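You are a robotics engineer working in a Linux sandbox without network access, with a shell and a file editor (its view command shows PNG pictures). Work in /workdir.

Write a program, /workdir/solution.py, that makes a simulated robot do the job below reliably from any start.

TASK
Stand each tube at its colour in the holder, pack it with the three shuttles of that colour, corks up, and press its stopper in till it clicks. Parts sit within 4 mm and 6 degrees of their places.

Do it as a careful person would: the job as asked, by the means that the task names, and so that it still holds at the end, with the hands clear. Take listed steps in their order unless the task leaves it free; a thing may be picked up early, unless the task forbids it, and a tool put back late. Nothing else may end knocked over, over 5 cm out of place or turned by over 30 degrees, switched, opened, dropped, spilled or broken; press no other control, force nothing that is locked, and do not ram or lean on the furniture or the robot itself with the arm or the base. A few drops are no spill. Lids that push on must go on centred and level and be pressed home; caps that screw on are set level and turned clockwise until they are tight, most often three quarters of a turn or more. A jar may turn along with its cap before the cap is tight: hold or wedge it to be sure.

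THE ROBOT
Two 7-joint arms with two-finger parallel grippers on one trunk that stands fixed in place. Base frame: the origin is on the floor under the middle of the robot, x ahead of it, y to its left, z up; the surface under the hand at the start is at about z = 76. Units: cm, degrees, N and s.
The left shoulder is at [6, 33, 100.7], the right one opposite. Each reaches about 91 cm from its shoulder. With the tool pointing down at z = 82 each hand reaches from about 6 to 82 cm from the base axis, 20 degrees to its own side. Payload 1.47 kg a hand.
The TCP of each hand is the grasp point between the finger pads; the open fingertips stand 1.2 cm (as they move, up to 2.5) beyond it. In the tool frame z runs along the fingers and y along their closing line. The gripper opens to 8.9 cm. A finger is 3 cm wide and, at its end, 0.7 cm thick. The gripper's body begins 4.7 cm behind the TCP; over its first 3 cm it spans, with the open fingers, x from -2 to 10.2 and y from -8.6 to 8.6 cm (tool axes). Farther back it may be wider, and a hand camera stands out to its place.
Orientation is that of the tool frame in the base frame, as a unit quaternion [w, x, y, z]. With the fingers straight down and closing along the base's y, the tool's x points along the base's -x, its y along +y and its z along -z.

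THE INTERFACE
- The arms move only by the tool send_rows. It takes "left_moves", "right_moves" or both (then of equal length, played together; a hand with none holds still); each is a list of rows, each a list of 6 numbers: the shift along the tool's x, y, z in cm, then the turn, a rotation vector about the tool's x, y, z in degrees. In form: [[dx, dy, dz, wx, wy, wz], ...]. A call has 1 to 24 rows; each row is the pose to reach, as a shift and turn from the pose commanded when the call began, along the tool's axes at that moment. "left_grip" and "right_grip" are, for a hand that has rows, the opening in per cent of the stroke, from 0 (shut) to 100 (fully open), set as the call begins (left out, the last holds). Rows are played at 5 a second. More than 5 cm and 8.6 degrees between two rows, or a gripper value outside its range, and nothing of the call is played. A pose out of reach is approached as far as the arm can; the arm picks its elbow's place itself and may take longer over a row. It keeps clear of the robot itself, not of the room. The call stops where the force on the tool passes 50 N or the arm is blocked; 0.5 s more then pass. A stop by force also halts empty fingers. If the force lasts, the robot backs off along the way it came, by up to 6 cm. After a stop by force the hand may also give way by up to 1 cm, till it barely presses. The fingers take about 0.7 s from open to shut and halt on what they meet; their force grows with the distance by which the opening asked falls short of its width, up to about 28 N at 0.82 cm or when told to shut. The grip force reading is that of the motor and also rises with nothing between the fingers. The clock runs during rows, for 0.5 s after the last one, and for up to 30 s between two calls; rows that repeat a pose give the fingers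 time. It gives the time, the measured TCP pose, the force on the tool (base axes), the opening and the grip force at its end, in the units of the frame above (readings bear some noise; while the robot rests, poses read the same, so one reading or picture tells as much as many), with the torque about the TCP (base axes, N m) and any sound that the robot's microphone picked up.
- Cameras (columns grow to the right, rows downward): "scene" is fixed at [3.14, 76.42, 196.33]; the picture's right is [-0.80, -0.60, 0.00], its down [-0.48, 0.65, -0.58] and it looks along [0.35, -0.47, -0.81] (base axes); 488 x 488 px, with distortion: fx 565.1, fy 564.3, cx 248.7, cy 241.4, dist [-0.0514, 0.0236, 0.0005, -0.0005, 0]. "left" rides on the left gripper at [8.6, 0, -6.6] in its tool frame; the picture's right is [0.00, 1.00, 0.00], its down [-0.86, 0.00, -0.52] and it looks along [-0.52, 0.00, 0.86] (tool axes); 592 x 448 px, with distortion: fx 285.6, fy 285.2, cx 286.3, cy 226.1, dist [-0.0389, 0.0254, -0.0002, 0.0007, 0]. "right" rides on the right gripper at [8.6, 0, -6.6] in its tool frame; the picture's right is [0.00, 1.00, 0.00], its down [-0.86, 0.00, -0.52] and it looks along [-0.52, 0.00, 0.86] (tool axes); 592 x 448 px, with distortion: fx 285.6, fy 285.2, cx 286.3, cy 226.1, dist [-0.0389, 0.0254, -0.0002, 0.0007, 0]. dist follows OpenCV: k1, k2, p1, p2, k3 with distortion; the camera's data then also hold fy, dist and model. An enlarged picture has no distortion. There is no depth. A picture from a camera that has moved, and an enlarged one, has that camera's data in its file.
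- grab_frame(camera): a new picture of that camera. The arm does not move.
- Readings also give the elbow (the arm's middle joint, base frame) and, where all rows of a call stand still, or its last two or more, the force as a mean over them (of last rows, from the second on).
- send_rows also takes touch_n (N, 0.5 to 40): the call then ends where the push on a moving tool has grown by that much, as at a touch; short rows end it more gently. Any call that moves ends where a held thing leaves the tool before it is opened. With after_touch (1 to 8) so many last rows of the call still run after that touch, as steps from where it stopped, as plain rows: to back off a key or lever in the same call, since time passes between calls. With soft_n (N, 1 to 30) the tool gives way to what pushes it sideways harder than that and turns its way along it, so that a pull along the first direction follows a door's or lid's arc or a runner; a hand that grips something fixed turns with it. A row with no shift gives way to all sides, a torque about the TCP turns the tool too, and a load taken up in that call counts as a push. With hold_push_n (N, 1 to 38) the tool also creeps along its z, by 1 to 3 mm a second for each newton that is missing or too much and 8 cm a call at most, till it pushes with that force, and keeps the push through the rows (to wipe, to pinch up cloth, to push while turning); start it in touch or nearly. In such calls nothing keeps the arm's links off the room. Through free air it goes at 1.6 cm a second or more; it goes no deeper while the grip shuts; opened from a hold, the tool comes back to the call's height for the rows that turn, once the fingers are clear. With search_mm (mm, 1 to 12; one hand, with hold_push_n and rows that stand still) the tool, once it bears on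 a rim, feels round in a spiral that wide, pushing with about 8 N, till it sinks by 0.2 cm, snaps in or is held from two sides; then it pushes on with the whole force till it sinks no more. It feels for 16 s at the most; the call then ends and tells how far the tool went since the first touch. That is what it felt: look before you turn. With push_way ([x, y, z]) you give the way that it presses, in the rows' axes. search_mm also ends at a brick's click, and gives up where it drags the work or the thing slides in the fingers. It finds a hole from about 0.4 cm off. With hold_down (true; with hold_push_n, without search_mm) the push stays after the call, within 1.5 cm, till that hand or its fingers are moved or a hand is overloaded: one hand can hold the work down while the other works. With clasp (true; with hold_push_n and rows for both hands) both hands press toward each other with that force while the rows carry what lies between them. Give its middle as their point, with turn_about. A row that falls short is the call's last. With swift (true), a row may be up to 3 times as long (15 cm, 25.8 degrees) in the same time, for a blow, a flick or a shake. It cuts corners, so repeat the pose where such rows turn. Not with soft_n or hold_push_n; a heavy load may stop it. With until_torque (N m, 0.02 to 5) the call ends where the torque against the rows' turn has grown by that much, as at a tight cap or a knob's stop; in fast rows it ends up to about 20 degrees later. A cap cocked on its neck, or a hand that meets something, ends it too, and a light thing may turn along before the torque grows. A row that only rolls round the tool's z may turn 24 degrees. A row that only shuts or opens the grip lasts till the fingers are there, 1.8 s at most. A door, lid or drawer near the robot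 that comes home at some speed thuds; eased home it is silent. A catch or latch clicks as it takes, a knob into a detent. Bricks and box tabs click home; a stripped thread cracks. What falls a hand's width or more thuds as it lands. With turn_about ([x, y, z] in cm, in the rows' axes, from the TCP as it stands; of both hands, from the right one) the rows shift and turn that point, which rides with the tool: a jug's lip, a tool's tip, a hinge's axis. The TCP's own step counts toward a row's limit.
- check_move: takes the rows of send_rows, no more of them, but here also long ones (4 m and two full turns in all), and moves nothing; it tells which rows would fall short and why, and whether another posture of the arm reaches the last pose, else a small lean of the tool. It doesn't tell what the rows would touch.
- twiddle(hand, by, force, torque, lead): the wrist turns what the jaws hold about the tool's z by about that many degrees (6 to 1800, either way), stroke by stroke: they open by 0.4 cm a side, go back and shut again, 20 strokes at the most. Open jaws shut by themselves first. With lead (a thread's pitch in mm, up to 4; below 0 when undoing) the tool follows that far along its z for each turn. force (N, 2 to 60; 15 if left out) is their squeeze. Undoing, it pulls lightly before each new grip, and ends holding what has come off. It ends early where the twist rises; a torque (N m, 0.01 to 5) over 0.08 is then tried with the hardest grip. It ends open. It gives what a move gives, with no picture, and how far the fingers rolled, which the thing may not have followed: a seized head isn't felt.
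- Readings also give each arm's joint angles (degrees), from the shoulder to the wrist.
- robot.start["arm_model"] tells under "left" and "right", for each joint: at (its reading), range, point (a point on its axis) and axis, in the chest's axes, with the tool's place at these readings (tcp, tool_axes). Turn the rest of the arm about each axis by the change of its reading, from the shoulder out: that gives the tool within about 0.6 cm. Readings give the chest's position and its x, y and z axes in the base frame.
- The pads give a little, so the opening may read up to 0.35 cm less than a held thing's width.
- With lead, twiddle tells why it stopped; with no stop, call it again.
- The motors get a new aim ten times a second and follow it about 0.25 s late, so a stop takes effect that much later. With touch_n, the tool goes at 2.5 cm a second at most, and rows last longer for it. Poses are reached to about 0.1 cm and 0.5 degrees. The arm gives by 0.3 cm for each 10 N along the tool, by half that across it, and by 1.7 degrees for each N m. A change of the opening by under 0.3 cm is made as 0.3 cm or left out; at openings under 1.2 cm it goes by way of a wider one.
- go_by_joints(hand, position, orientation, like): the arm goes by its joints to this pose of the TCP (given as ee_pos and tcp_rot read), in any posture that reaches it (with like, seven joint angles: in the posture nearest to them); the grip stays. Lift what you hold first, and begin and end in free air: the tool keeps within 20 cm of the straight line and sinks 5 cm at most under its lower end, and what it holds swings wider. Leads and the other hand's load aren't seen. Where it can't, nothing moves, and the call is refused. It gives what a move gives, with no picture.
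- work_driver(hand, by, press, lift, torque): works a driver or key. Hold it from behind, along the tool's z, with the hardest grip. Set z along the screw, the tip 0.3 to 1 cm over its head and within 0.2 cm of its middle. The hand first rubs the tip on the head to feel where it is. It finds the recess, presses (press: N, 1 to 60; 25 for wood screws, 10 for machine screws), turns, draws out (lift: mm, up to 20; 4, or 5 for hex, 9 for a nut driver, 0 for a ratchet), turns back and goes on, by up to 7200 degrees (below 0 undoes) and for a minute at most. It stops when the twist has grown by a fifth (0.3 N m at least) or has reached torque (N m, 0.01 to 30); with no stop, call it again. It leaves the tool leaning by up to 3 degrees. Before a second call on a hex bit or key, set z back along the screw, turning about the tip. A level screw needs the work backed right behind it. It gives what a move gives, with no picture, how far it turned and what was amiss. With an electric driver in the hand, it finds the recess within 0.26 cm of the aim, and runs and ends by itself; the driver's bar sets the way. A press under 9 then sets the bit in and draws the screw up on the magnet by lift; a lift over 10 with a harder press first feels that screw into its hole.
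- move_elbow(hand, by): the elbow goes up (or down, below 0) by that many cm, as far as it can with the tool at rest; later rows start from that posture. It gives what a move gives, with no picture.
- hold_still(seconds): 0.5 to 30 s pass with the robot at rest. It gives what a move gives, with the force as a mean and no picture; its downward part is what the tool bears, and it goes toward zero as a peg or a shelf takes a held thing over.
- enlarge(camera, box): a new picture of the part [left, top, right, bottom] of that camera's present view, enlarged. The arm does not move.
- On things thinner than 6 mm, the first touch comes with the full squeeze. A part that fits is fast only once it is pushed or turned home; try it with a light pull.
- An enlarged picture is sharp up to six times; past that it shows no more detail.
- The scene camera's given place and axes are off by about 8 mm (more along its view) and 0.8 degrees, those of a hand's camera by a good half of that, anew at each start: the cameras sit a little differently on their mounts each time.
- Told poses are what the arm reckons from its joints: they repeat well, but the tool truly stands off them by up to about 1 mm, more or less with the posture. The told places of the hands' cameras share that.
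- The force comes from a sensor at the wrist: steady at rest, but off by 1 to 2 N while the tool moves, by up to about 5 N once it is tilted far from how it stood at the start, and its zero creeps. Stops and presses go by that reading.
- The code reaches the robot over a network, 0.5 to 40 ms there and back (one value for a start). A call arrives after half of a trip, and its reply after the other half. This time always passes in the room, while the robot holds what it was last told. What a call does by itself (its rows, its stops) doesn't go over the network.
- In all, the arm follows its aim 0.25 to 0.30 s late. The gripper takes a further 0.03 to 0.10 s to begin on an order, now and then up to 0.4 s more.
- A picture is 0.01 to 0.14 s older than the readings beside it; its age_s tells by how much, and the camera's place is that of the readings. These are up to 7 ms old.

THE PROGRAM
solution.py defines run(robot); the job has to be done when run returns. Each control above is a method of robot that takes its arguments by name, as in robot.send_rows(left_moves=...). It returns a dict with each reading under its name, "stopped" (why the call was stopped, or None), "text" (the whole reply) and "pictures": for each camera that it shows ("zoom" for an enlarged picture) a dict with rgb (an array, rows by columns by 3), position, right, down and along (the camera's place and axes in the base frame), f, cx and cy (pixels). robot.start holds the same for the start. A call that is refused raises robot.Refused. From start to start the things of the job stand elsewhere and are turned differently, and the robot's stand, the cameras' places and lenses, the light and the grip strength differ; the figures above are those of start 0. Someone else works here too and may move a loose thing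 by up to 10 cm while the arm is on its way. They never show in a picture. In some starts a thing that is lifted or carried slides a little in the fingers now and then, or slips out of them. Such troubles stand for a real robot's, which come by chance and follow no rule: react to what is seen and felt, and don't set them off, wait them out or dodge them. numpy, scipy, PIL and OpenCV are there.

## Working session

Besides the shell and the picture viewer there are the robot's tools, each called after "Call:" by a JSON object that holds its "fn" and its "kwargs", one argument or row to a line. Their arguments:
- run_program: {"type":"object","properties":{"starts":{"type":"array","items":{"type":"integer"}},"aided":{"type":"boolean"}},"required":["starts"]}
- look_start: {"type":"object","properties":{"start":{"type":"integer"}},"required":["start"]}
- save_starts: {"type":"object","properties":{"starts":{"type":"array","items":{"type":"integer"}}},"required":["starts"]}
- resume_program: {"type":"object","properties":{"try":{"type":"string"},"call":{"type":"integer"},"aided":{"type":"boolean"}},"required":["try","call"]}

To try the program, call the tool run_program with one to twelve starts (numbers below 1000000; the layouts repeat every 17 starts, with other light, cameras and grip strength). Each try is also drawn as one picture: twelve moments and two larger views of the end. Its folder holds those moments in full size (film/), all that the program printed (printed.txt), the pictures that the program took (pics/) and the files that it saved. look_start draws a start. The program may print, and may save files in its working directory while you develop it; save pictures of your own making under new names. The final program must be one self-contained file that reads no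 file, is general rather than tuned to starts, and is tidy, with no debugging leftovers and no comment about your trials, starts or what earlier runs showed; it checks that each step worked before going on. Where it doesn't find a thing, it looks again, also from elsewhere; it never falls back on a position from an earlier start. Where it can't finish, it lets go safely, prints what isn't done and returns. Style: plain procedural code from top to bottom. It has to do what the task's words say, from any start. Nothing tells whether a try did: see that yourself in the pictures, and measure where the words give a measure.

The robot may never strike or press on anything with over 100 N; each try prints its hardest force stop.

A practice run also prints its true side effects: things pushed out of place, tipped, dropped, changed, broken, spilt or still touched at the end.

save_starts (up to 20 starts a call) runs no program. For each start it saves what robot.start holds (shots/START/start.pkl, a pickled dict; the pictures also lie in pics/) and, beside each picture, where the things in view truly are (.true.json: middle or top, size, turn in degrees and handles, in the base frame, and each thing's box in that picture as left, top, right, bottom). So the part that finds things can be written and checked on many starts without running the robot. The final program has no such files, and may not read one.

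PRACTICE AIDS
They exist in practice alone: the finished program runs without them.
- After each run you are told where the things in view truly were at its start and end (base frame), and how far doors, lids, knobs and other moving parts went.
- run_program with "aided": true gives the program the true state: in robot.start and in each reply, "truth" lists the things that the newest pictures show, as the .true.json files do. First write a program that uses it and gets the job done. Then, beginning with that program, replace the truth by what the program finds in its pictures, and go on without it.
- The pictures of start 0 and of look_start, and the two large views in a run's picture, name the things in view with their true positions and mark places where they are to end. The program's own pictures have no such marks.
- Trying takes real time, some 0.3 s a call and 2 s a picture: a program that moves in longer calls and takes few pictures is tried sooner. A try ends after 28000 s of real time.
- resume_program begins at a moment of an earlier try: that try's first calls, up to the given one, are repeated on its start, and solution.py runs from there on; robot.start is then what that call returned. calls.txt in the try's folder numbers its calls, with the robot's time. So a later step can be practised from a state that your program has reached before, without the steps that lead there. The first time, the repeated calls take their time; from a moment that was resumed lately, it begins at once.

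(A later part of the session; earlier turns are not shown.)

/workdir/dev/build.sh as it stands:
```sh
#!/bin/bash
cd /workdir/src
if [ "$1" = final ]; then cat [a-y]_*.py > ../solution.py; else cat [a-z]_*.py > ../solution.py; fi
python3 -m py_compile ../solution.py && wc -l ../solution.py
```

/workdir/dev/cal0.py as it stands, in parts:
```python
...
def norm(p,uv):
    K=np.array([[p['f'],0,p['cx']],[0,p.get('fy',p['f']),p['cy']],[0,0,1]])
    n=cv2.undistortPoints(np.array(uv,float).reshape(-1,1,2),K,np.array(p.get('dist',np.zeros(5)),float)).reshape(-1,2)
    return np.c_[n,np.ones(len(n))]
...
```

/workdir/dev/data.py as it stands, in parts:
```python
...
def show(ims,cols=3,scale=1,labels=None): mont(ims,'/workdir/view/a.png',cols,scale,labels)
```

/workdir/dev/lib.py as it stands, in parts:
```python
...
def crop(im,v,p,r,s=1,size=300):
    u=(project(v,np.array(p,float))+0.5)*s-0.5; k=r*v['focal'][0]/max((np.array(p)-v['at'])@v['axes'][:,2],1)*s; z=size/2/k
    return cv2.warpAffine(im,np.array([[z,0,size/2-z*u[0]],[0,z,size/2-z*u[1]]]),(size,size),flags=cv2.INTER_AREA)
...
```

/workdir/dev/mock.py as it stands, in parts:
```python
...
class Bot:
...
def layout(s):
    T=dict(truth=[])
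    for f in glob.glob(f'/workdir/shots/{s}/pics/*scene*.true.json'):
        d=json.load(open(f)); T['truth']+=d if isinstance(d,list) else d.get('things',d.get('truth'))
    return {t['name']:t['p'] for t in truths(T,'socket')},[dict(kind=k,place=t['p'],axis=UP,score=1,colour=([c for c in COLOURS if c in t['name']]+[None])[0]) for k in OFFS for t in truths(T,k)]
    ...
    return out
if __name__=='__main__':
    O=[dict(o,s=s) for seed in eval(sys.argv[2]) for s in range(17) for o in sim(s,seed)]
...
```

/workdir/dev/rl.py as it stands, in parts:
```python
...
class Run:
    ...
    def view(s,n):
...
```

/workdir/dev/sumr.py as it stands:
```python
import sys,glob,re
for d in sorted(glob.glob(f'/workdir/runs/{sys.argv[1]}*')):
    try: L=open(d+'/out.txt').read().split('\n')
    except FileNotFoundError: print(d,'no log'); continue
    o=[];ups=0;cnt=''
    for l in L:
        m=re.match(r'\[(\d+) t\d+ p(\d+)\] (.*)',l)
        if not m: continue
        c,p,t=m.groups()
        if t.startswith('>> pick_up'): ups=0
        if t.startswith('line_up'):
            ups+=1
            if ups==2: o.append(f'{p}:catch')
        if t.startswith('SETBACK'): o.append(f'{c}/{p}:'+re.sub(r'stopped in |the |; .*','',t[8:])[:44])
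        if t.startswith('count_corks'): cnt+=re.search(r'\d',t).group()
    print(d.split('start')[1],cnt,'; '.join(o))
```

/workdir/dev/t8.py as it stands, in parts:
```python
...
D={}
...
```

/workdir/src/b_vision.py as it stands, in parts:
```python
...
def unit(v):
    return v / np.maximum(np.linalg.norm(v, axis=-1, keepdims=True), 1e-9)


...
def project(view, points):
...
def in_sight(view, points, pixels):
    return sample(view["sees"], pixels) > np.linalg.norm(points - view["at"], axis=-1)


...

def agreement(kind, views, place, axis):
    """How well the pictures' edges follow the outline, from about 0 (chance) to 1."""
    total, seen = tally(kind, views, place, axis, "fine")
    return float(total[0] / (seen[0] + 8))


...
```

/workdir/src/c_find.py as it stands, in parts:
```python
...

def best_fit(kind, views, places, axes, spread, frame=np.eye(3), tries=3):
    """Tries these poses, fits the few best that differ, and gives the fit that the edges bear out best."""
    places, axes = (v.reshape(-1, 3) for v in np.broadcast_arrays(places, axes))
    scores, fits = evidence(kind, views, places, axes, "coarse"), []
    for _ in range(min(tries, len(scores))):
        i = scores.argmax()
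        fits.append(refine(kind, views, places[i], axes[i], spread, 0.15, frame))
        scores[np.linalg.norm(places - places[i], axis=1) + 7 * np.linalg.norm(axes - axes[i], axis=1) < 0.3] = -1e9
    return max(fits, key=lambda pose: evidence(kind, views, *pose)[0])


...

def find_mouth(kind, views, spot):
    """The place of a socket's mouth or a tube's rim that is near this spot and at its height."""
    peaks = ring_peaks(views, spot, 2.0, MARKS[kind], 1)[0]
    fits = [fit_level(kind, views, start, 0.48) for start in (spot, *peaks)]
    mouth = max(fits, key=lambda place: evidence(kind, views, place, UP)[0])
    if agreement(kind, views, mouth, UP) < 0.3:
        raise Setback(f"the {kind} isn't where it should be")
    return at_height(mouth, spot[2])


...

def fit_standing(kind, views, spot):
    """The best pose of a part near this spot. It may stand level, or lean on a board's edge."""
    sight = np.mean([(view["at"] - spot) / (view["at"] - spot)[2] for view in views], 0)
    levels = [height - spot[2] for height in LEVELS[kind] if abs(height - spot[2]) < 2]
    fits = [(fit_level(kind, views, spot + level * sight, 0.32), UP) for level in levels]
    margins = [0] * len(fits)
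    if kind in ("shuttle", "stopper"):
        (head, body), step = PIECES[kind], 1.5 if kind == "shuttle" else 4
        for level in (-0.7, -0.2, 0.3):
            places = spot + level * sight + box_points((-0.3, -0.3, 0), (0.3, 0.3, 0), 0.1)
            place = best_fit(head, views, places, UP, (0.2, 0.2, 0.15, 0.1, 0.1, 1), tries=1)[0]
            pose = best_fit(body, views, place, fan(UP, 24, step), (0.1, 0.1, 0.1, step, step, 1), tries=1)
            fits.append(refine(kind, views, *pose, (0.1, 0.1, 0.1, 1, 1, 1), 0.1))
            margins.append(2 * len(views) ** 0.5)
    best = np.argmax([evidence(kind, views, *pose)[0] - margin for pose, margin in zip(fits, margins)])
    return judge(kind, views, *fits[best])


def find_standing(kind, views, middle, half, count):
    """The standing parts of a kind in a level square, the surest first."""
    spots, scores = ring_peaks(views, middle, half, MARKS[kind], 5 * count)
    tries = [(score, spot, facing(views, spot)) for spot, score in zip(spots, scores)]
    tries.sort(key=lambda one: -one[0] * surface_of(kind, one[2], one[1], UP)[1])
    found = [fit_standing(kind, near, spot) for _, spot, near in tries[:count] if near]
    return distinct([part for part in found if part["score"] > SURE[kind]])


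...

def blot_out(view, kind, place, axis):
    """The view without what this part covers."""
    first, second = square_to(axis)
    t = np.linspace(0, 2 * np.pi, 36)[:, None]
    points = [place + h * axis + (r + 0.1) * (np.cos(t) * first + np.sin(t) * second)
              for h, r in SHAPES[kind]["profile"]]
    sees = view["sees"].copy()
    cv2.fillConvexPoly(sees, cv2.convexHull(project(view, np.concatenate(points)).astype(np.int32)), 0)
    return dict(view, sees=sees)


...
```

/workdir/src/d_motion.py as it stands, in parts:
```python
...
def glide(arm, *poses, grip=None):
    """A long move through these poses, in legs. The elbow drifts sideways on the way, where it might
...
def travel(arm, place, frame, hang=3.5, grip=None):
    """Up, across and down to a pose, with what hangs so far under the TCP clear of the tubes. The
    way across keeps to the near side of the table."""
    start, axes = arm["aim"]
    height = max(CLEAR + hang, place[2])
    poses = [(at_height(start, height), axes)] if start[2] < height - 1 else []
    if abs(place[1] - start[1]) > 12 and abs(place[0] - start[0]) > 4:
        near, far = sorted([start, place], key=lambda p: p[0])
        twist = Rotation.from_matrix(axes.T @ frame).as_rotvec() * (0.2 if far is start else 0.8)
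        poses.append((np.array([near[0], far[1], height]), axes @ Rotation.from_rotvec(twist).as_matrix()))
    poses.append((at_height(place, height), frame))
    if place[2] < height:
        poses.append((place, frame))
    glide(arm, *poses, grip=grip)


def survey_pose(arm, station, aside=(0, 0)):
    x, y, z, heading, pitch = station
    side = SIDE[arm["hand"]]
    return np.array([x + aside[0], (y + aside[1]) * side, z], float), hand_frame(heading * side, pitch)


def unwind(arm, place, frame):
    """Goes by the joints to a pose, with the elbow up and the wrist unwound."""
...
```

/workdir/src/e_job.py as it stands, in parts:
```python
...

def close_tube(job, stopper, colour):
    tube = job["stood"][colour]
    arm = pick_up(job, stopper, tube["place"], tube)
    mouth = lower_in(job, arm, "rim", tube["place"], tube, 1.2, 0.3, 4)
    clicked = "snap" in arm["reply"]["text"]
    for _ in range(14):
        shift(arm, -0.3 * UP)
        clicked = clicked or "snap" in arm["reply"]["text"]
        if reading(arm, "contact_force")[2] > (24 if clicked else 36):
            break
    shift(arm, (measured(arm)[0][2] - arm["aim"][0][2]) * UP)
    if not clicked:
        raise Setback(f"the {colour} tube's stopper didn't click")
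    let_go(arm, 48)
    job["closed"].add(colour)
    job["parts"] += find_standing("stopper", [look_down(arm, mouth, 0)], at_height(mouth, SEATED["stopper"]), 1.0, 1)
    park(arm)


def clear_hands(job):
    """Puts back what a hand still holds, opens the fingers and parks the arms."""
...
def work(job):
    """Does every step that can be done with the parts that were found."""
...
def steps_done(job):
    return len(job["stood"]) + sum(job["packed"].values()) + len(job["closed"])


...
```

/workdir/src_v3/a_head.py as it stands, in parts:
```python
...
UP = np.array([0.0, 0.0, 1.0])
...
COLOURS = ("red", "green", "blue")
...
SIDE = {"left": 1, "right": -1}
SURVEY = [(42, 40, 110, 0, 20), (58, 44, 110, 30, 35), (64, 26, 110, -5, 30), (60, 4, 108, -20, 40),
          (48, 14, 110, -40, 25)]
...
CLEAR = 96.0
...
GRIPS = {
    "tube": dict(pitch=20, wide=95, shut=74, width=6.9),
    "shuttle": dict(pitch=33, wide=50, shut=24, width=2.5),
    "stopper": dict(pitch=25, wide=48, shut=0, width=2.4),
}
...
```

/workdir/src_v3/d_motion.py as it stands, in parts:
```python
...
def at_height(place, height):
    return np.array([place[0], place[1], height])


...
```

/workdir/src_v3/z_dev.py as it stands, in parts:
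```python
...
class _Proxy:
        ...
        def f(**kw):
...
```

Call:
{"fn": "run_program", "kwargs": {
  "starts": [119,128],
  "aided": true
}}

```text
start 119: the program ran to its end; ended at 757 s after 594 calls; force stops 0; side effects: none; picture: runs/016_start119/film.png
truly, at the start (base frame, cm): tube holder middle [54.4, 13.9, 77.8], turned 166.0 degrees; short green tube middle [58.8, 31.8, 84.4], turned -88.0 degrees; green-band shuttle middle [51.8, -11.7, 81.1], turned 86.0 degrees; green-band shuttle middle [58.6, -27.8, 81.1], turned 86.0 degrees; green-band shuttle middle [66.9, -20.5, 81.1], turned 86.0 degrees; short blue tube middle [58.1, 54.5, 84.4], turned 178.0 degrees; blue-band shuttle middle [51.3, -19.5, 81.1], turned 86.0 degrees; blue-band shuttle middle [59.6, -12.2, 81.1], turned 86.0 degrees; blue-band shuttle middle [66.6, -30.1, 81.1], turned 99.0 degrees; short red tube middle [58.5, 41.3, 84.4], turned -88.0 degrees; red-band shuttle middle [46.0, -30.1, 80.8], turned 112.0 degrees; red-band shuttle middle [59.1, -20.0, 81.1], turned 86.0 degrees; red-band shuttle middle [67.4, -12.7, 81.1], turned 86.0 degrees; white tube stopper middle [46.1, 55.5, 77.9], turned 176.0 degrees; white tube stopper middle [49.8, 41.0, 78.0], turned 92.0 degrees; white tube stopper middle [47.0, 28.3, 78.0], turned -107.0 degrees
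truly, at the end (base frame, cm): tube holder middle [54.4, 13.9, 77.8], turned 166.0 degrees; short green tube middle [63.7, 11.7, 84.8], turned -107.0 degrees; green-band shuttle middle [63.7, 11.7, 81.9], turned 89.0 degrees; green-band shuttle middle [63.7, 11.7, 84.4], turned 142.0 degrees; green-band shuttle middle [63.6, 11.7, 86.9], turned 145.0 degrees; short blue tube middle [54.3, 14.0, 84.8], turned 133.0 degrees; blue-band shuttle middle [54.5, 14.0, 81.9], turned 142.0 degrees; blue-band shuttle middle [54.3, 14.0, 84.4], turned 91.0 degrees; short red tube middle [45.2, 16.3, 84.8], turned -144.0 degrees; red-band shuttle middle [45.1, 16.4, 81.9], turned -140.0 degrees; red-band shuttle middle [45.2, 16.4, 84.4], turned 157.0 degrees; red-band shuttle middle [45.2, 16.3, 86.9], turned 96.0 degrees; white tube stopper middle [45.2, 16.3, 92.9], turned 137.0 degrees; white tube stopper middle [54.3, 14.0, 92.9], turned 24.0 degrees; white tube stopper middle [63.7, 11.7, 92.9], turned -122.0 degrees; tube board middle [54.2, 41.2, 76.4], turned -88.0 degrees
[]

start 128: the program ran to its end; ended at 490 s after 370 calls; force stops 0; side effects: none; picture: runs/016_start128/film.png
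truly, at the start (base frame, cm): tube holder middle [63.3, 15.2, 77.8], turned -151.0 degrees; short green tube middle [68.5, 36.6, 84.4], turned -91.0 degrees; green-band shuttle middle [60.4, -5.0, 81.1], turned 7.0 degrees; green-band shuttle middle [68.0, -22.3, 81.1], turned 90.0 degrees; green-band shuttle middle [75.8, -14.5, 81.1], turned 90.0 degrees; short blue tube middle [68.8, 55.6, 84.4], turned -91.0 degrees; blue-band shuttle middle [58.5, -15.9, 81.1], turned -32.0 degrees; blue-band shuttle middle [68.0, -6.7, 81.1], turned 90.0 degrees; blue-band shuttle middle [78.5, -26.9, 80.8], turned 100.0 degrees; short red tube middle [68.6, 46.1, 84.4], turned -91.0 degrees; red-band shuttle middle [56.5, -26.1, 80.8], turned 32.0 degrees; red-band shuttle middle [68.0, -14.5, 81.1], turned 90.0 degrees; red-band shuttle middle [79.2, -1.8, 80.8], turned 91.0 degrees; white tube stopper middle [60.1, 55.7, 78.0], turned 89.0 degrees; white tube stopper middle [59.9, 46.2, 78.0], turned 89.0 degrees; white tube stopper middle [59.8, 36.7, 78.0], turned 89.0 degrees
truly, at the end (base frame, cm): tube holder middle [63.3, 15.2, 77.8], turned -151.0 degrees; short green tube middle [71.6, 19.8, 84.8], turned -107.0 degrees; green-band shuttle middle [71.7, 19.7, 81.9], turned -3.0 degrees; green-band shuttle middle [71.7, 19.8, 84.5], turned 143.0 degrees; green-band shuttle middle [75.8, -14.5, 81.1], turned 90.0 degrees; short blue tube middle [63.3, 15.1, 84.8], turned -116.0 degrees; blue-band shuttle middle [63.2, 15.2, 81.9], turned -34.0 degrees; blue-band shuttle middle [68.0, -6.7, 81.1], turned 90.0 degrees; blue-band shuttle middle [78.5, -26.9, 80.8], turned 100.0 degrees; short red tube middle [55.1, 10.5, 84.8], turned -150.0 degrees; red-band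 shuttle middle [55.1, 10.4, 81.9], turned 56.0 degrees; red-band shuttle middle [55.1, 10.4, 84.4], turned 82.0 degrees; red-band shuttle middle [79.2, -1.8, 80.8], turned 91.0 degrees; white tube stopper middle [60.1, 55.7, 78.0], turned 89.0 degrees; white tube stopper middle [59.9, 46.2, 78.0], turned 89.0 degrees; white tube stopper middle [59.8, 36.7, 78.0], turned 89.0 degrees
not done: the red tube stands in the holder, holds 2 of 3 shuttles and isn't closed
not done: the green tube stands in the holder, holds 2 of 3 shuttles and isn't closed
not done: the blue tube stands in the holder, holds 1 of 3 shuttles and isn't closed
['the arm fell short of its aim', 'the arm fell short of its aim', 'the arm fell short of its aim', 'the arm fell short of its aim', 'the arm fell short of its aim', 'the arm fell short of its aim']
```

```bash
cd /workdir/dev && python3 sumr.py 016; grep -n -B8 -A14 -m1 SETBACK ../runs/016_start128/out.txt | cut -c1-200; python3 - <<'E'
from rl import *
r=Run('016_start128')
L=[l for l in r.log if 'now' in l and 'time' in l['now']]
import re
c=[int(re.match(r'\[(\d+)',x).group(1)) for x in open(r.dir+'/out.txt') if 'SETBACK' in x]
print(c)
for l in L:
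    if c[0]-8<=l['call']<=c[0]+3:
        n=l['now']; h='right' if any('right' in str(k) or v=='right' for k,v in l['kw'].items() if not isinstance(v,list) or 'moves' in k) else 'left'
        print(l['call'],l['name'],h,l['stack'][-3:],np.round(n[h+'_ee_pos'],1),np.round(n[h+'_joint angles']),np.round(n[h+'_elbow']),np.round(n[h+'_contact_force']))
E
```

```text
119 111222333 
128 01122 74:catch; 345/79:arm fell short of its aim; 350/79:arm fell short of its aim; 355/79:arm fell short of its aim; 360/79:arm fell short of its aim; 365/79:arm fell short of its aim; 370/79:arm fell short of its aim
88-[317 t427 p73] fit_held shuttle -> [[-0.98  0.15  2.52] p43.6 r-1.4, 0.53]
89-[319 t429 p74] fit_held shuttle -> [[-0.96  0.15  2.49] p43.7 r-1.0, 0.54]
90-[320 t431 p74] line_up rim -> [71.58 19.76 92.4 ]
91-[333 t446 p76] fit_held shuttle -> [[-0.96  0.16  2.5 ] p39.9 r0.9, 0.46]
92-[335 t449 p77] fit_held shuttle -> [[-0.95  0.16  2.49] p39.9 r1.1, 0.52]
93-[336 t450 p77] line_up rim -> [71.59 19.76 92.4 ]
94-[337 t454 p77] lower_in rim -> [71.59 19.76 92.4 ]
95-[344 t461 p79] count_corks -> 2
96:[345 t462 p79] SETBACK the arm fell short of its aim
97-[345 t462 p79] setback: the arm fell short of its aim
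98-[345 t462 p79] >> clear_hands
99-[350 t468 p79] SETBACK the arm fell short of its aim
100-[350 t468 p79] setback: the arm fell short of its aim
101-[350 t468 p79] >> clear_hands
102-[355 t474 p79] SETBACK the arm fell short of its aim
103-[355 t474 p79] setback: the arm fell short of its aim
104-[355 t474 p79] >> clear_hands
105-[360 t479 p79] SETBACK the arm fell short of its aim
106-[360 t479 p79] setback: the arm fell short of its aim
107-[360 t479 p79] >> clear_hands
108-[365 t485 p79] SETBACK the arm fell short of its aim
109-[365 t485 p79] setback: the arm fell short of its aim
110-[365 t485 p79] >> clear_hands
[345, 350, 355, 360, 365, 370]
337 send_rows right ['shift', 'move', 'play'] [70.8 19.4 95.8] [37. 54.  4. 55. -6. 31.  3.] [ 27. -17. 114.] [ 2. -0.  1.]
338 send_rows right ['squeeze', 'move', 'play'] [70.8 19.4 95.8] [37. 54.  4. 55. -6. 31.  3.] [ 27. -17. 114.] [ 2. -0.  1.]
339 send_rows right ['look_down', 'move', 'play'] [ 70.8  19.4 100.6] [37. 53.  4. 49. -6. 38.  3.] [ 27. -17. 114.] [ 2. -1.  1.]
340 send_rows right ['look_down', 'move', 'play'] [ 68.7  17.2 100.5] [36. 43.  4. 66. -6. 31.  3.] [ 25. -19. 119.] [ 2. -1.  1.]
342 send_rows right ['look_down', 'move', 'play'] [ 68.8  17.1 100.6] [36. 43.  4. 66. -6. 31.  3.] [ 25. -19. 119.] [ 2. -1.  1.]
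343 send_rows right ['look_down', 'move', 'play'] [ 71.   19.  100.6] [37. 53.  4. 49. -6. 38.  2.] [ 27. -17. 114.] [ 2. -1.  1.]
345 send_rows right ['travel', 'glide', 'play'] [ 71.  19. 107.] [39. 60.  1. 26. -2. 55. -0.] [ 28. -15. 111.] [ 1. -1.  0.]
346 send_rows left ['squeeze', 'move', 'play'] [ 42.  40. 110.] [ 12. -40. -18. 134. -11.  64.  -1.] [ -8.  38. 126.] [-2. -0. -0.]
347 send_rows left ['travel', 'glide', 'play'] [ 42.  40. 110.] [ 12. -40. -18. 135. -11.  64.  -1.] [ -9.  38. 126.] [-2.  0. -0.]
348 move_elbow left ['park', 'travel', 'glide'] [ 42.  40. 110.] [  2. -39. -11. 135.  -5.  63.  -6.] [ -8.  34. 127.] [-2.  0. -0.]
```

```bash
cd /workdir/dev && grep -n -E "SETBACK|heard" ../runs/015_start127/out.txt | head -20 | cut -c1-160; python3 - <<'E'
from rl import *
r=Run('015_start127')
for l in r.log:
    if 'now' in l and 426<=l['call']<=438 and 'time' in l['now']:
        n=l['now']; h='right'
        print(l['call'],l['name'],l['stack'][-4:-1],np.round(n[h+'_ee_pos'],1),n[h+'_opening'],np.round(n['time'],1),n['stopped'],l['heard'])
ns=[n for n,s in r.shots.items() if s['call']>434 and 'survey' in s['stack']][:10]
print(ns)
for t in r.shots[ns[3]]['now']['truth']:
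    if 'shuttle' in t['name']: print(t)
ims=[]
for n in ns:
    v=r.view(n); p=np.array([48.9,-3.7,78.3])
    if in_sight(v,p[None],project(v,p[None]))[0]: ims.append(crop(v['rgb'],v,p,12,1,330))
show(ims,3,1)
E
```

```text
62:[189 t267 p45] ['heard: thud']
72:[226 t312 p53] ['heard: thud']
124:[434 t580 p98] ['heard: thud']
125:[434 t580 p98] SETBACK stopped in row 4 (right hand): the held thing left the tool; the commanded pose is now the measured one
145:[503 t686 p114] SETBACK the arm fell short of its aim
148:[504 t688 p114] SETBACK the arm fell short of its aim
160:[542 t757 p124] ['heard: thud']
166:[566 t783 p130] SETBACK the arm fell short of its aim
169:[567 t785 p130] SETBACK the arm fell short of its aim
182:[601 t846 p140] ['heard: thud']
184:[612 t860 p143] SETBACK the fingers didn't close on the stopper
202:[681 t963 p159] SETBACK the arm fell short of its aim
205:[682 t965 p159] SETBACK the arm fell short of its aim
426 send_rows ['pack_shuttle', 'pick_up', 'move'] [ 70.1 -22.   86.2] 4.49 570.3 None []
428 send_rows ['pick_up', 'squeeze', 'move'] [ 70.1 -22.   86.2] 2.48 572.0 None []
429 send_rows ['pick_up', 'shift', 'move'] [ 70.1 -22.1  89.2] 2.48 573.1 None []
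430 send_rows ['line_up', 'travel', 'glide'] [ 70.1 -22.1 105.3] 2.48 575.4 None []
431 move_elbow ['lower_in', 'line_up', 'travel'] [ 70.1 -22.1 105.3] 2.48 576.2 None []
432 send_rows ['line_up', 'travel', 'glide'] [ 55.3 -22.2 105.3] 2.48 577.7 None []
433 move_elbow ['lower_in', 'line_up', 'travel'] [ 55.3 -22.2 105.3] 2.48 578.5 None []
434 send_rows ['line_up', 'travel', 'glide'] [ 55.2 -10.  105.4] 2.11 580.1 stopped in row 4 (right hand): the held thing left the tool; the commanded pose is now the measured one ['heard: thud']
435 send_rows ['clear_hands', 'squeeze', 'move'] [ 55.2 -10.  105.4] 2.11 581.7 None []
436 send_rows ['park', 'travel', 'glide'] [ 55.2 -10.  105.4] 2.11 582.6 None []
437 move_elbow ['clear_hands', 'park', 'travel'] [ 55.2 -10.  105.4] 2.11 583.5 None []
438 send_rows ['clear_hands', 'squeeze', 'move'] [ 55.2 -10.  105.4] 3.54 585.0 None []
[99, 100, 101, 102, 103, 104, 105, 106, 107, 108]
{'name': 'green-band shuttle', 'centre': [47.8, 10.2, 81.9], 'size': [6.2, 5.9, 8.7], 'yaw': 128.0, 'tilt': 0, 'foot_top_z': [77.6, 86.3]}
{'name': 'green-band shuttle', 'centre': [47.9, 10.1, 84.4], 'size': [6.2, 5.9, 8.7], 'yaw': 152.0, 'tilt': 1, 'foot_top_z': [80.1, 88.8]}
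{'name': 'green-band shuttle', 'centre': [47.8, 10.2, 87.0], 'size': [6.2, 5.9, 8.7], 'yaw': 121.0, 'tilt': 1, 'foot_top_z': [82.6, 91.4]}
{'name': 'blue-band shuttle', 'centre': [57.1, 11.4, 81.9], 'size': [6.2, 5.9, 8.7], 'yaw': 61.0, 'tilt': 0, 'foot_top_z': [77.6, 86.3]}
{'name': 'blue-band shuttle', 'centre': [57.1, 11.2, 84.4], 'size': [6.2, 5.9, 8.7], 'yaw': 93.0, 'tilt': 0, 'foot_top_z': [80.1, 88.8]}
{'name': 'blue-band shuttle', 'centre': [48.9, -3.7, 78.3], 'size': [6.2, 5.9, 8.7], 'yaw': 13.0, 'tilt': 109, 'foot_top_z': [73.1, 83.4]}
{'name': 'red-band shuttle', 'centre': [66.6, 12.2, 81.9], 'size': [6.2, 5.9, 8.7], 'yaw': -30.0, 'tilt': 0, 'foot_top_z': [77.6, 86.3]}
{'name': 'red-band shuttle', 'centre': [66.6, 12.2, 84.4], 'size': [6.2, 5.9, 8.7], 'yaw': 78.0, 'tilt': 0, 'foot_top_z': [80.1, 88.8]}
{'name': 'red-band shuttle', 'centre': [66.5, 12.3, 86.9], 'size': [6.2, 5.9, 8.7], 'yaw': -23.0, 'tilt': 0, 'foot_top_z': [82.6, 91.3]}
```

View /workdir/view/a.png

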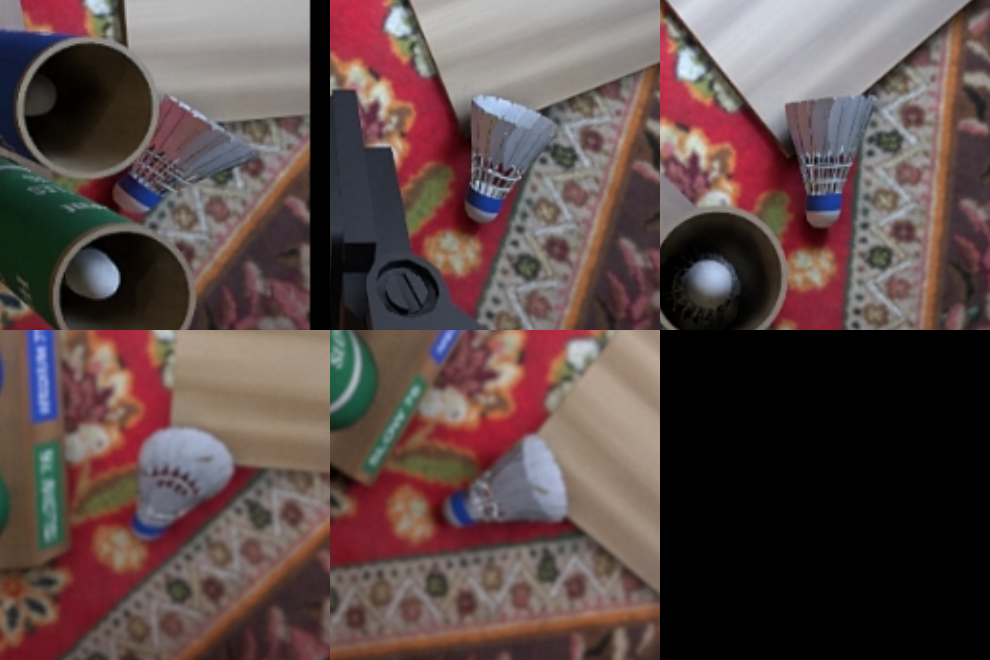

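```bash
cd /workdir/dev && python3 - <<'E'
from rl import *
for d in sorted(glob.glob('/workdir/runs/01[3-6]*')):
    try: r=Run(os.path.basename(d))
    except Exception as e: continue
    L=[l for l in r.log if 'now' in l and 'time' in l['now']]
    for i,l in enumerate(L):
        s=l['now'].get('stopped') or ''
        if 'left the tool' in s:
            h='left' if 'left hand' in s else 'right'
            j=max(k for k in range(i) if 'pick_up' in L[k]['stack'] and 'squeeze' in L[k]['stack'])
            print(os.path.basename(d),l['call'],h,'dt %.1f'%(l['now']['time']-L[j]['now']['time']),'from',np.round(L[j]['now'][h+'_ee_pos']),'w',L[j]['now'][h+'_opening'],'at',np.round(l['now'][h+'_ee_pos']),l['stack'][-5:-1],l['now'][h+'_opening'])
E
grep -l -E "slip|slid" ../runs/01[3-6]*/printed.txt; cat ../runs/015_start129/printed.txt | cut -c1-300 | head
```

```text
013_start108 128 right dt 2.9 from [ 50. -25.  86.] w 2.51 at [ 46. -25. 105.] ['pack_shuttle', 'lower_in', 'line_up', 'travel'] 2.15
013_start108 340 right dt 5.3 from [ 67. -42.  86.] w 2.48 at [ 52. -11. 105.] ['pack_shuttle', 'lower_in', 'line_up', 'travel'] 2.11
015_start125 551 left dt 49.2 from [47. 41. 81.] w 2.3 at [ 50.   9. 110.] ['run', 'run', 'survey', 'glide'] 0.06
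015_start127 434 right dt 8.1 from [ 70. -22.  86.] w 2.48 at [ 55. -10. 105.] ['lower_in', 'line_up', 'travel', 'glide'] 2.11
015_start129 119 left dt 2.5 from [68. 41. 91.] w 6.89 at [ 68.  41. 110.] ['lower_in', 'line_up', 'travel', 'glide'] 6.55
not done: the red tube stands in the holder, holds 3 of 3 shuttles and isn't closed
not done: the green tube stands in the holder, holds 3 of 3 shuttles and isn't closed
not done: the blue tube stands in the holder, holds 3 of 3 shuttles and isn't closed
['stopped in row 5 (left hand): the held t', 'the arm fell short of its aim', 'the arm fell short of its aim', 'the arm fell short of its aim', 'the arm fell short of its aim', 'the arm fell short of its aim']
```

```bash
cd /workdir && python3 - <<'E'
def sub(f,a,b):
    s=open('src/'+f).read(); assert s.count(a)==1,(f,a,s.count(a)); open('src/'+f,'w').write(s.replace(a,b))
sub('d_motion.py','''    start, axes = arm["aim"]
    height = max(CLEAR + hang, place[2])
    poses = [(at_height(start, height), axes)] if start[2] < height - 1 else []
''','''    (start, axes), height = arm["aim"], CLEAR + hang
    poses = [(at_height(start, height), axes)] if start[2] < height - 1 else []
''')
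sub('d_motion.py','''        poses.append((np.array([near[0], far[1], height]), axes @ Rotation.from_rotvec(twist).as_matrix()))
    poses.append((at_height(place, height), frame))
    if place[2] < height:
        poses.append((place, frame))
    glide(arm, *poses, grip=grip)
''','''        corner = np.array([near[0], far[1], max(height, (start[2] + place[2]) / 2)])
        poses.append((corner, axes @ Rotation.from_rotvec(twist).as_matrix()))
    if place[2] < height:
        poses.append((at_height(place, height), frame))
    glide(arm, *poses, (place, frame), grip=grip)
''')
E
cat > dev/mock2.py <<'E'
# runs the real job code with true perception and kinematics only
import lib
from mock import *
G=lib.__dict__
class Bot2(Bot):
    class Refused(Exception): pass
    def __init__(s): Bot.__init__(s); s.open={h:8.88 for h in SIDE}; s.text=''; s.minE=[]
    def rep(s):
        r=Bot.rep(s)
        for h in SIDE: r[h+'_opening']=s.open[h]; r[h+'_contact_force']=[0,0,30 if s.text else 0]
        r['text']=s.text; return r
    def send_rows(s,**k):
        for h in SIDE:
            if h+'_grip' in k: s.open[h]={g['shut']:g['width'] for g in GRIPS.values()}.get(k[h+'_grip'],k[h+'_grip']*0.0888)
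            if h+'_moves' in k:
                R=np.array(k[h+'_moves']); D=np.diff(np.r_[np.zeros((1,6)),R],axis=0)
                assert len(R)<=24 and np.linalg.norm(D[:,:3],axis=1).max()<5.01,('rows',len(R))
        s.text='snap' if sys._getframe(4).f_code.co_name=='close_tube' else ''
        return Bot.send_rows(s,**k)
CUR={}
def patch():
    G['look']=lambda arm,*a,**k: dict(tcp=arm['aim'][0],frame=arm['aim'][1])
    def near(kind,place): return dict(min([p for p in CUR['job']['parts'] if p['kind']==kind] or [dict(kind=kind,place=place,axis=UP,score=1,colour=None)],key=lambda p:np.linalg.norm(p['place']-place)))
    G['find_standing']=lambda kind,views,m,h,c: []
    G['fit_standing']=lambda kind,views,spot: near(kind,spot)
    G['fit_near']=lambda views,part: dict(part)
    G['best_fit']=lambda kind,views,places,axes,*a,**k:(np.reshape(places,(-1,3)).mean(0),axes)
    G['agreement']=lambda *a:1
    G['fit_held']=lambda kind,views,held:(held,1)
    G['blot_out']=lambda v,*a:v
    G['find_mouth']=lambda k,v,s:s
    G['count_corks']=lambda *a:3
patch()
def newjob(s,seed):
    rng=np.random.default_rng(seed*100+s); bot=Bot2()
    lens=dict(at=np.array([8.6,0,-6.6]))
    job=dict(arms=[dict(hand=h,robot=bot,held=None,lens=lens) for h in SIDE],misses=[],stood={},packed=dict.fromkeys(COLOURS,0),closed=set(),surveys=0); job['sockets'],job['parts']=layout(s)
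    for a in job['arms']: unwind(a,*survey_pose(a,SURVEY[0]))
    for p in job['parts']:
        if p['kind']=='shuttle' and seed and rng.random()<0.5:
            t=rng.uniform(0,6.3); d=np.array([np.cos(t),np.sin(t),0]); q=p['place']+rng.uniform(3,10)*d
            if all(np.linalg.norm((q-o['place'])[:2])>6.5 for o in job['parts'] if o is not p) and all(np.linalg.norm((q-o)[:2])>9 for o in job['sockets'].values()):
                p['place']=q; t=rng.uniform(0,6.3)
                if rng.random()<0.6: p['axis']=unit(UP+0.22*np.array([np.cos(t),np.sin(t),0]))
    CUR['job']=job; return job,bot,rng
if __name__=='__main__':
    import traceback
    for seed in eval(sys.argv[1]):
      for s in range(17):
        job,bot,rng=newjob(s,seed); notes=[]
        for _ in range(5):
            try: clear_hands(job); work(job); break
            except Setback as e: notes.append((str(e),[f.name for f in traceback.extract_tb(e.__traceback__)][2:-1]))
        T=np.array(bot.tr)
        print(s,steps_done(job),'j6 %.0f lim %.0f ey %.0f ez %.0f j4 %.0f unw %d'%(T[:,5].min(),abs(T[:,[0,2,4,6]]).max(),T[:,7].max(),T[:,8].min(),T[:,3].min(),bot.unw),notes)
E
cd dev && time python3 mock2.py "[0]"
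```

```text
0 15 j6 12 lim 101 ey 46 ez 123 j4 81 unw 2 []
1 15 j6 12 lim 89 ey 45 ez 121 j4 74 unw 2 []
2 15 j6 12 lim 95 ey 42 ez 119 j4 73 unw 2 []
3 15 j6 7 lim 106 ey 46 ez 120 j4 72 unw 2 []
4 15 j6 11 lim 94 ey 44 ez 124 j4 74 unw 2 []
5 15 j6 12 lim 92 ey 45 ez 122 j4 78 unw 2 []
6 15 j6 12 lim 93 ey 44 ez 124 j4 77 unw 2 []
7 15 j6 10 lim 102 ey 45 ez 121 j4 70 unw 2 []
8 15 j6 12 lim 90 ey 44 ez 119 j4 71 unw 2 []
9 15 j6 9 lim 118 ey 48 ez 114 j4 55 unw 2 []
10 15 j6 10 lim 108 ey 47 ez 119 j4 64 unw 2 []
11 15 j6 11 lim 95 ey 46 ez 122 j4 72 unw 2 []
12 15 j6 12 lim 90 ey 47 ez 120 j4 68 unw 2 []
13 15 j6 11 lim 97 ey 44 ez 119 j4 66 unw 2 []
14 15 j6 12 lim 93 ey 45 ez 124 j4 81 unw 2 []
15 15 j6 9 lim 97 ey 44 ez 119 j4 70 unw 2 []
16 15 j6 13 lim 95 ey 43 ez 119 j4 73 unw 2 []
real	0m55.256s
user	0m54.759s
sys	0m0.644s
```

```bash
cd /workdir && dev/build.sh
```

```text
1116 ../solution.py
```

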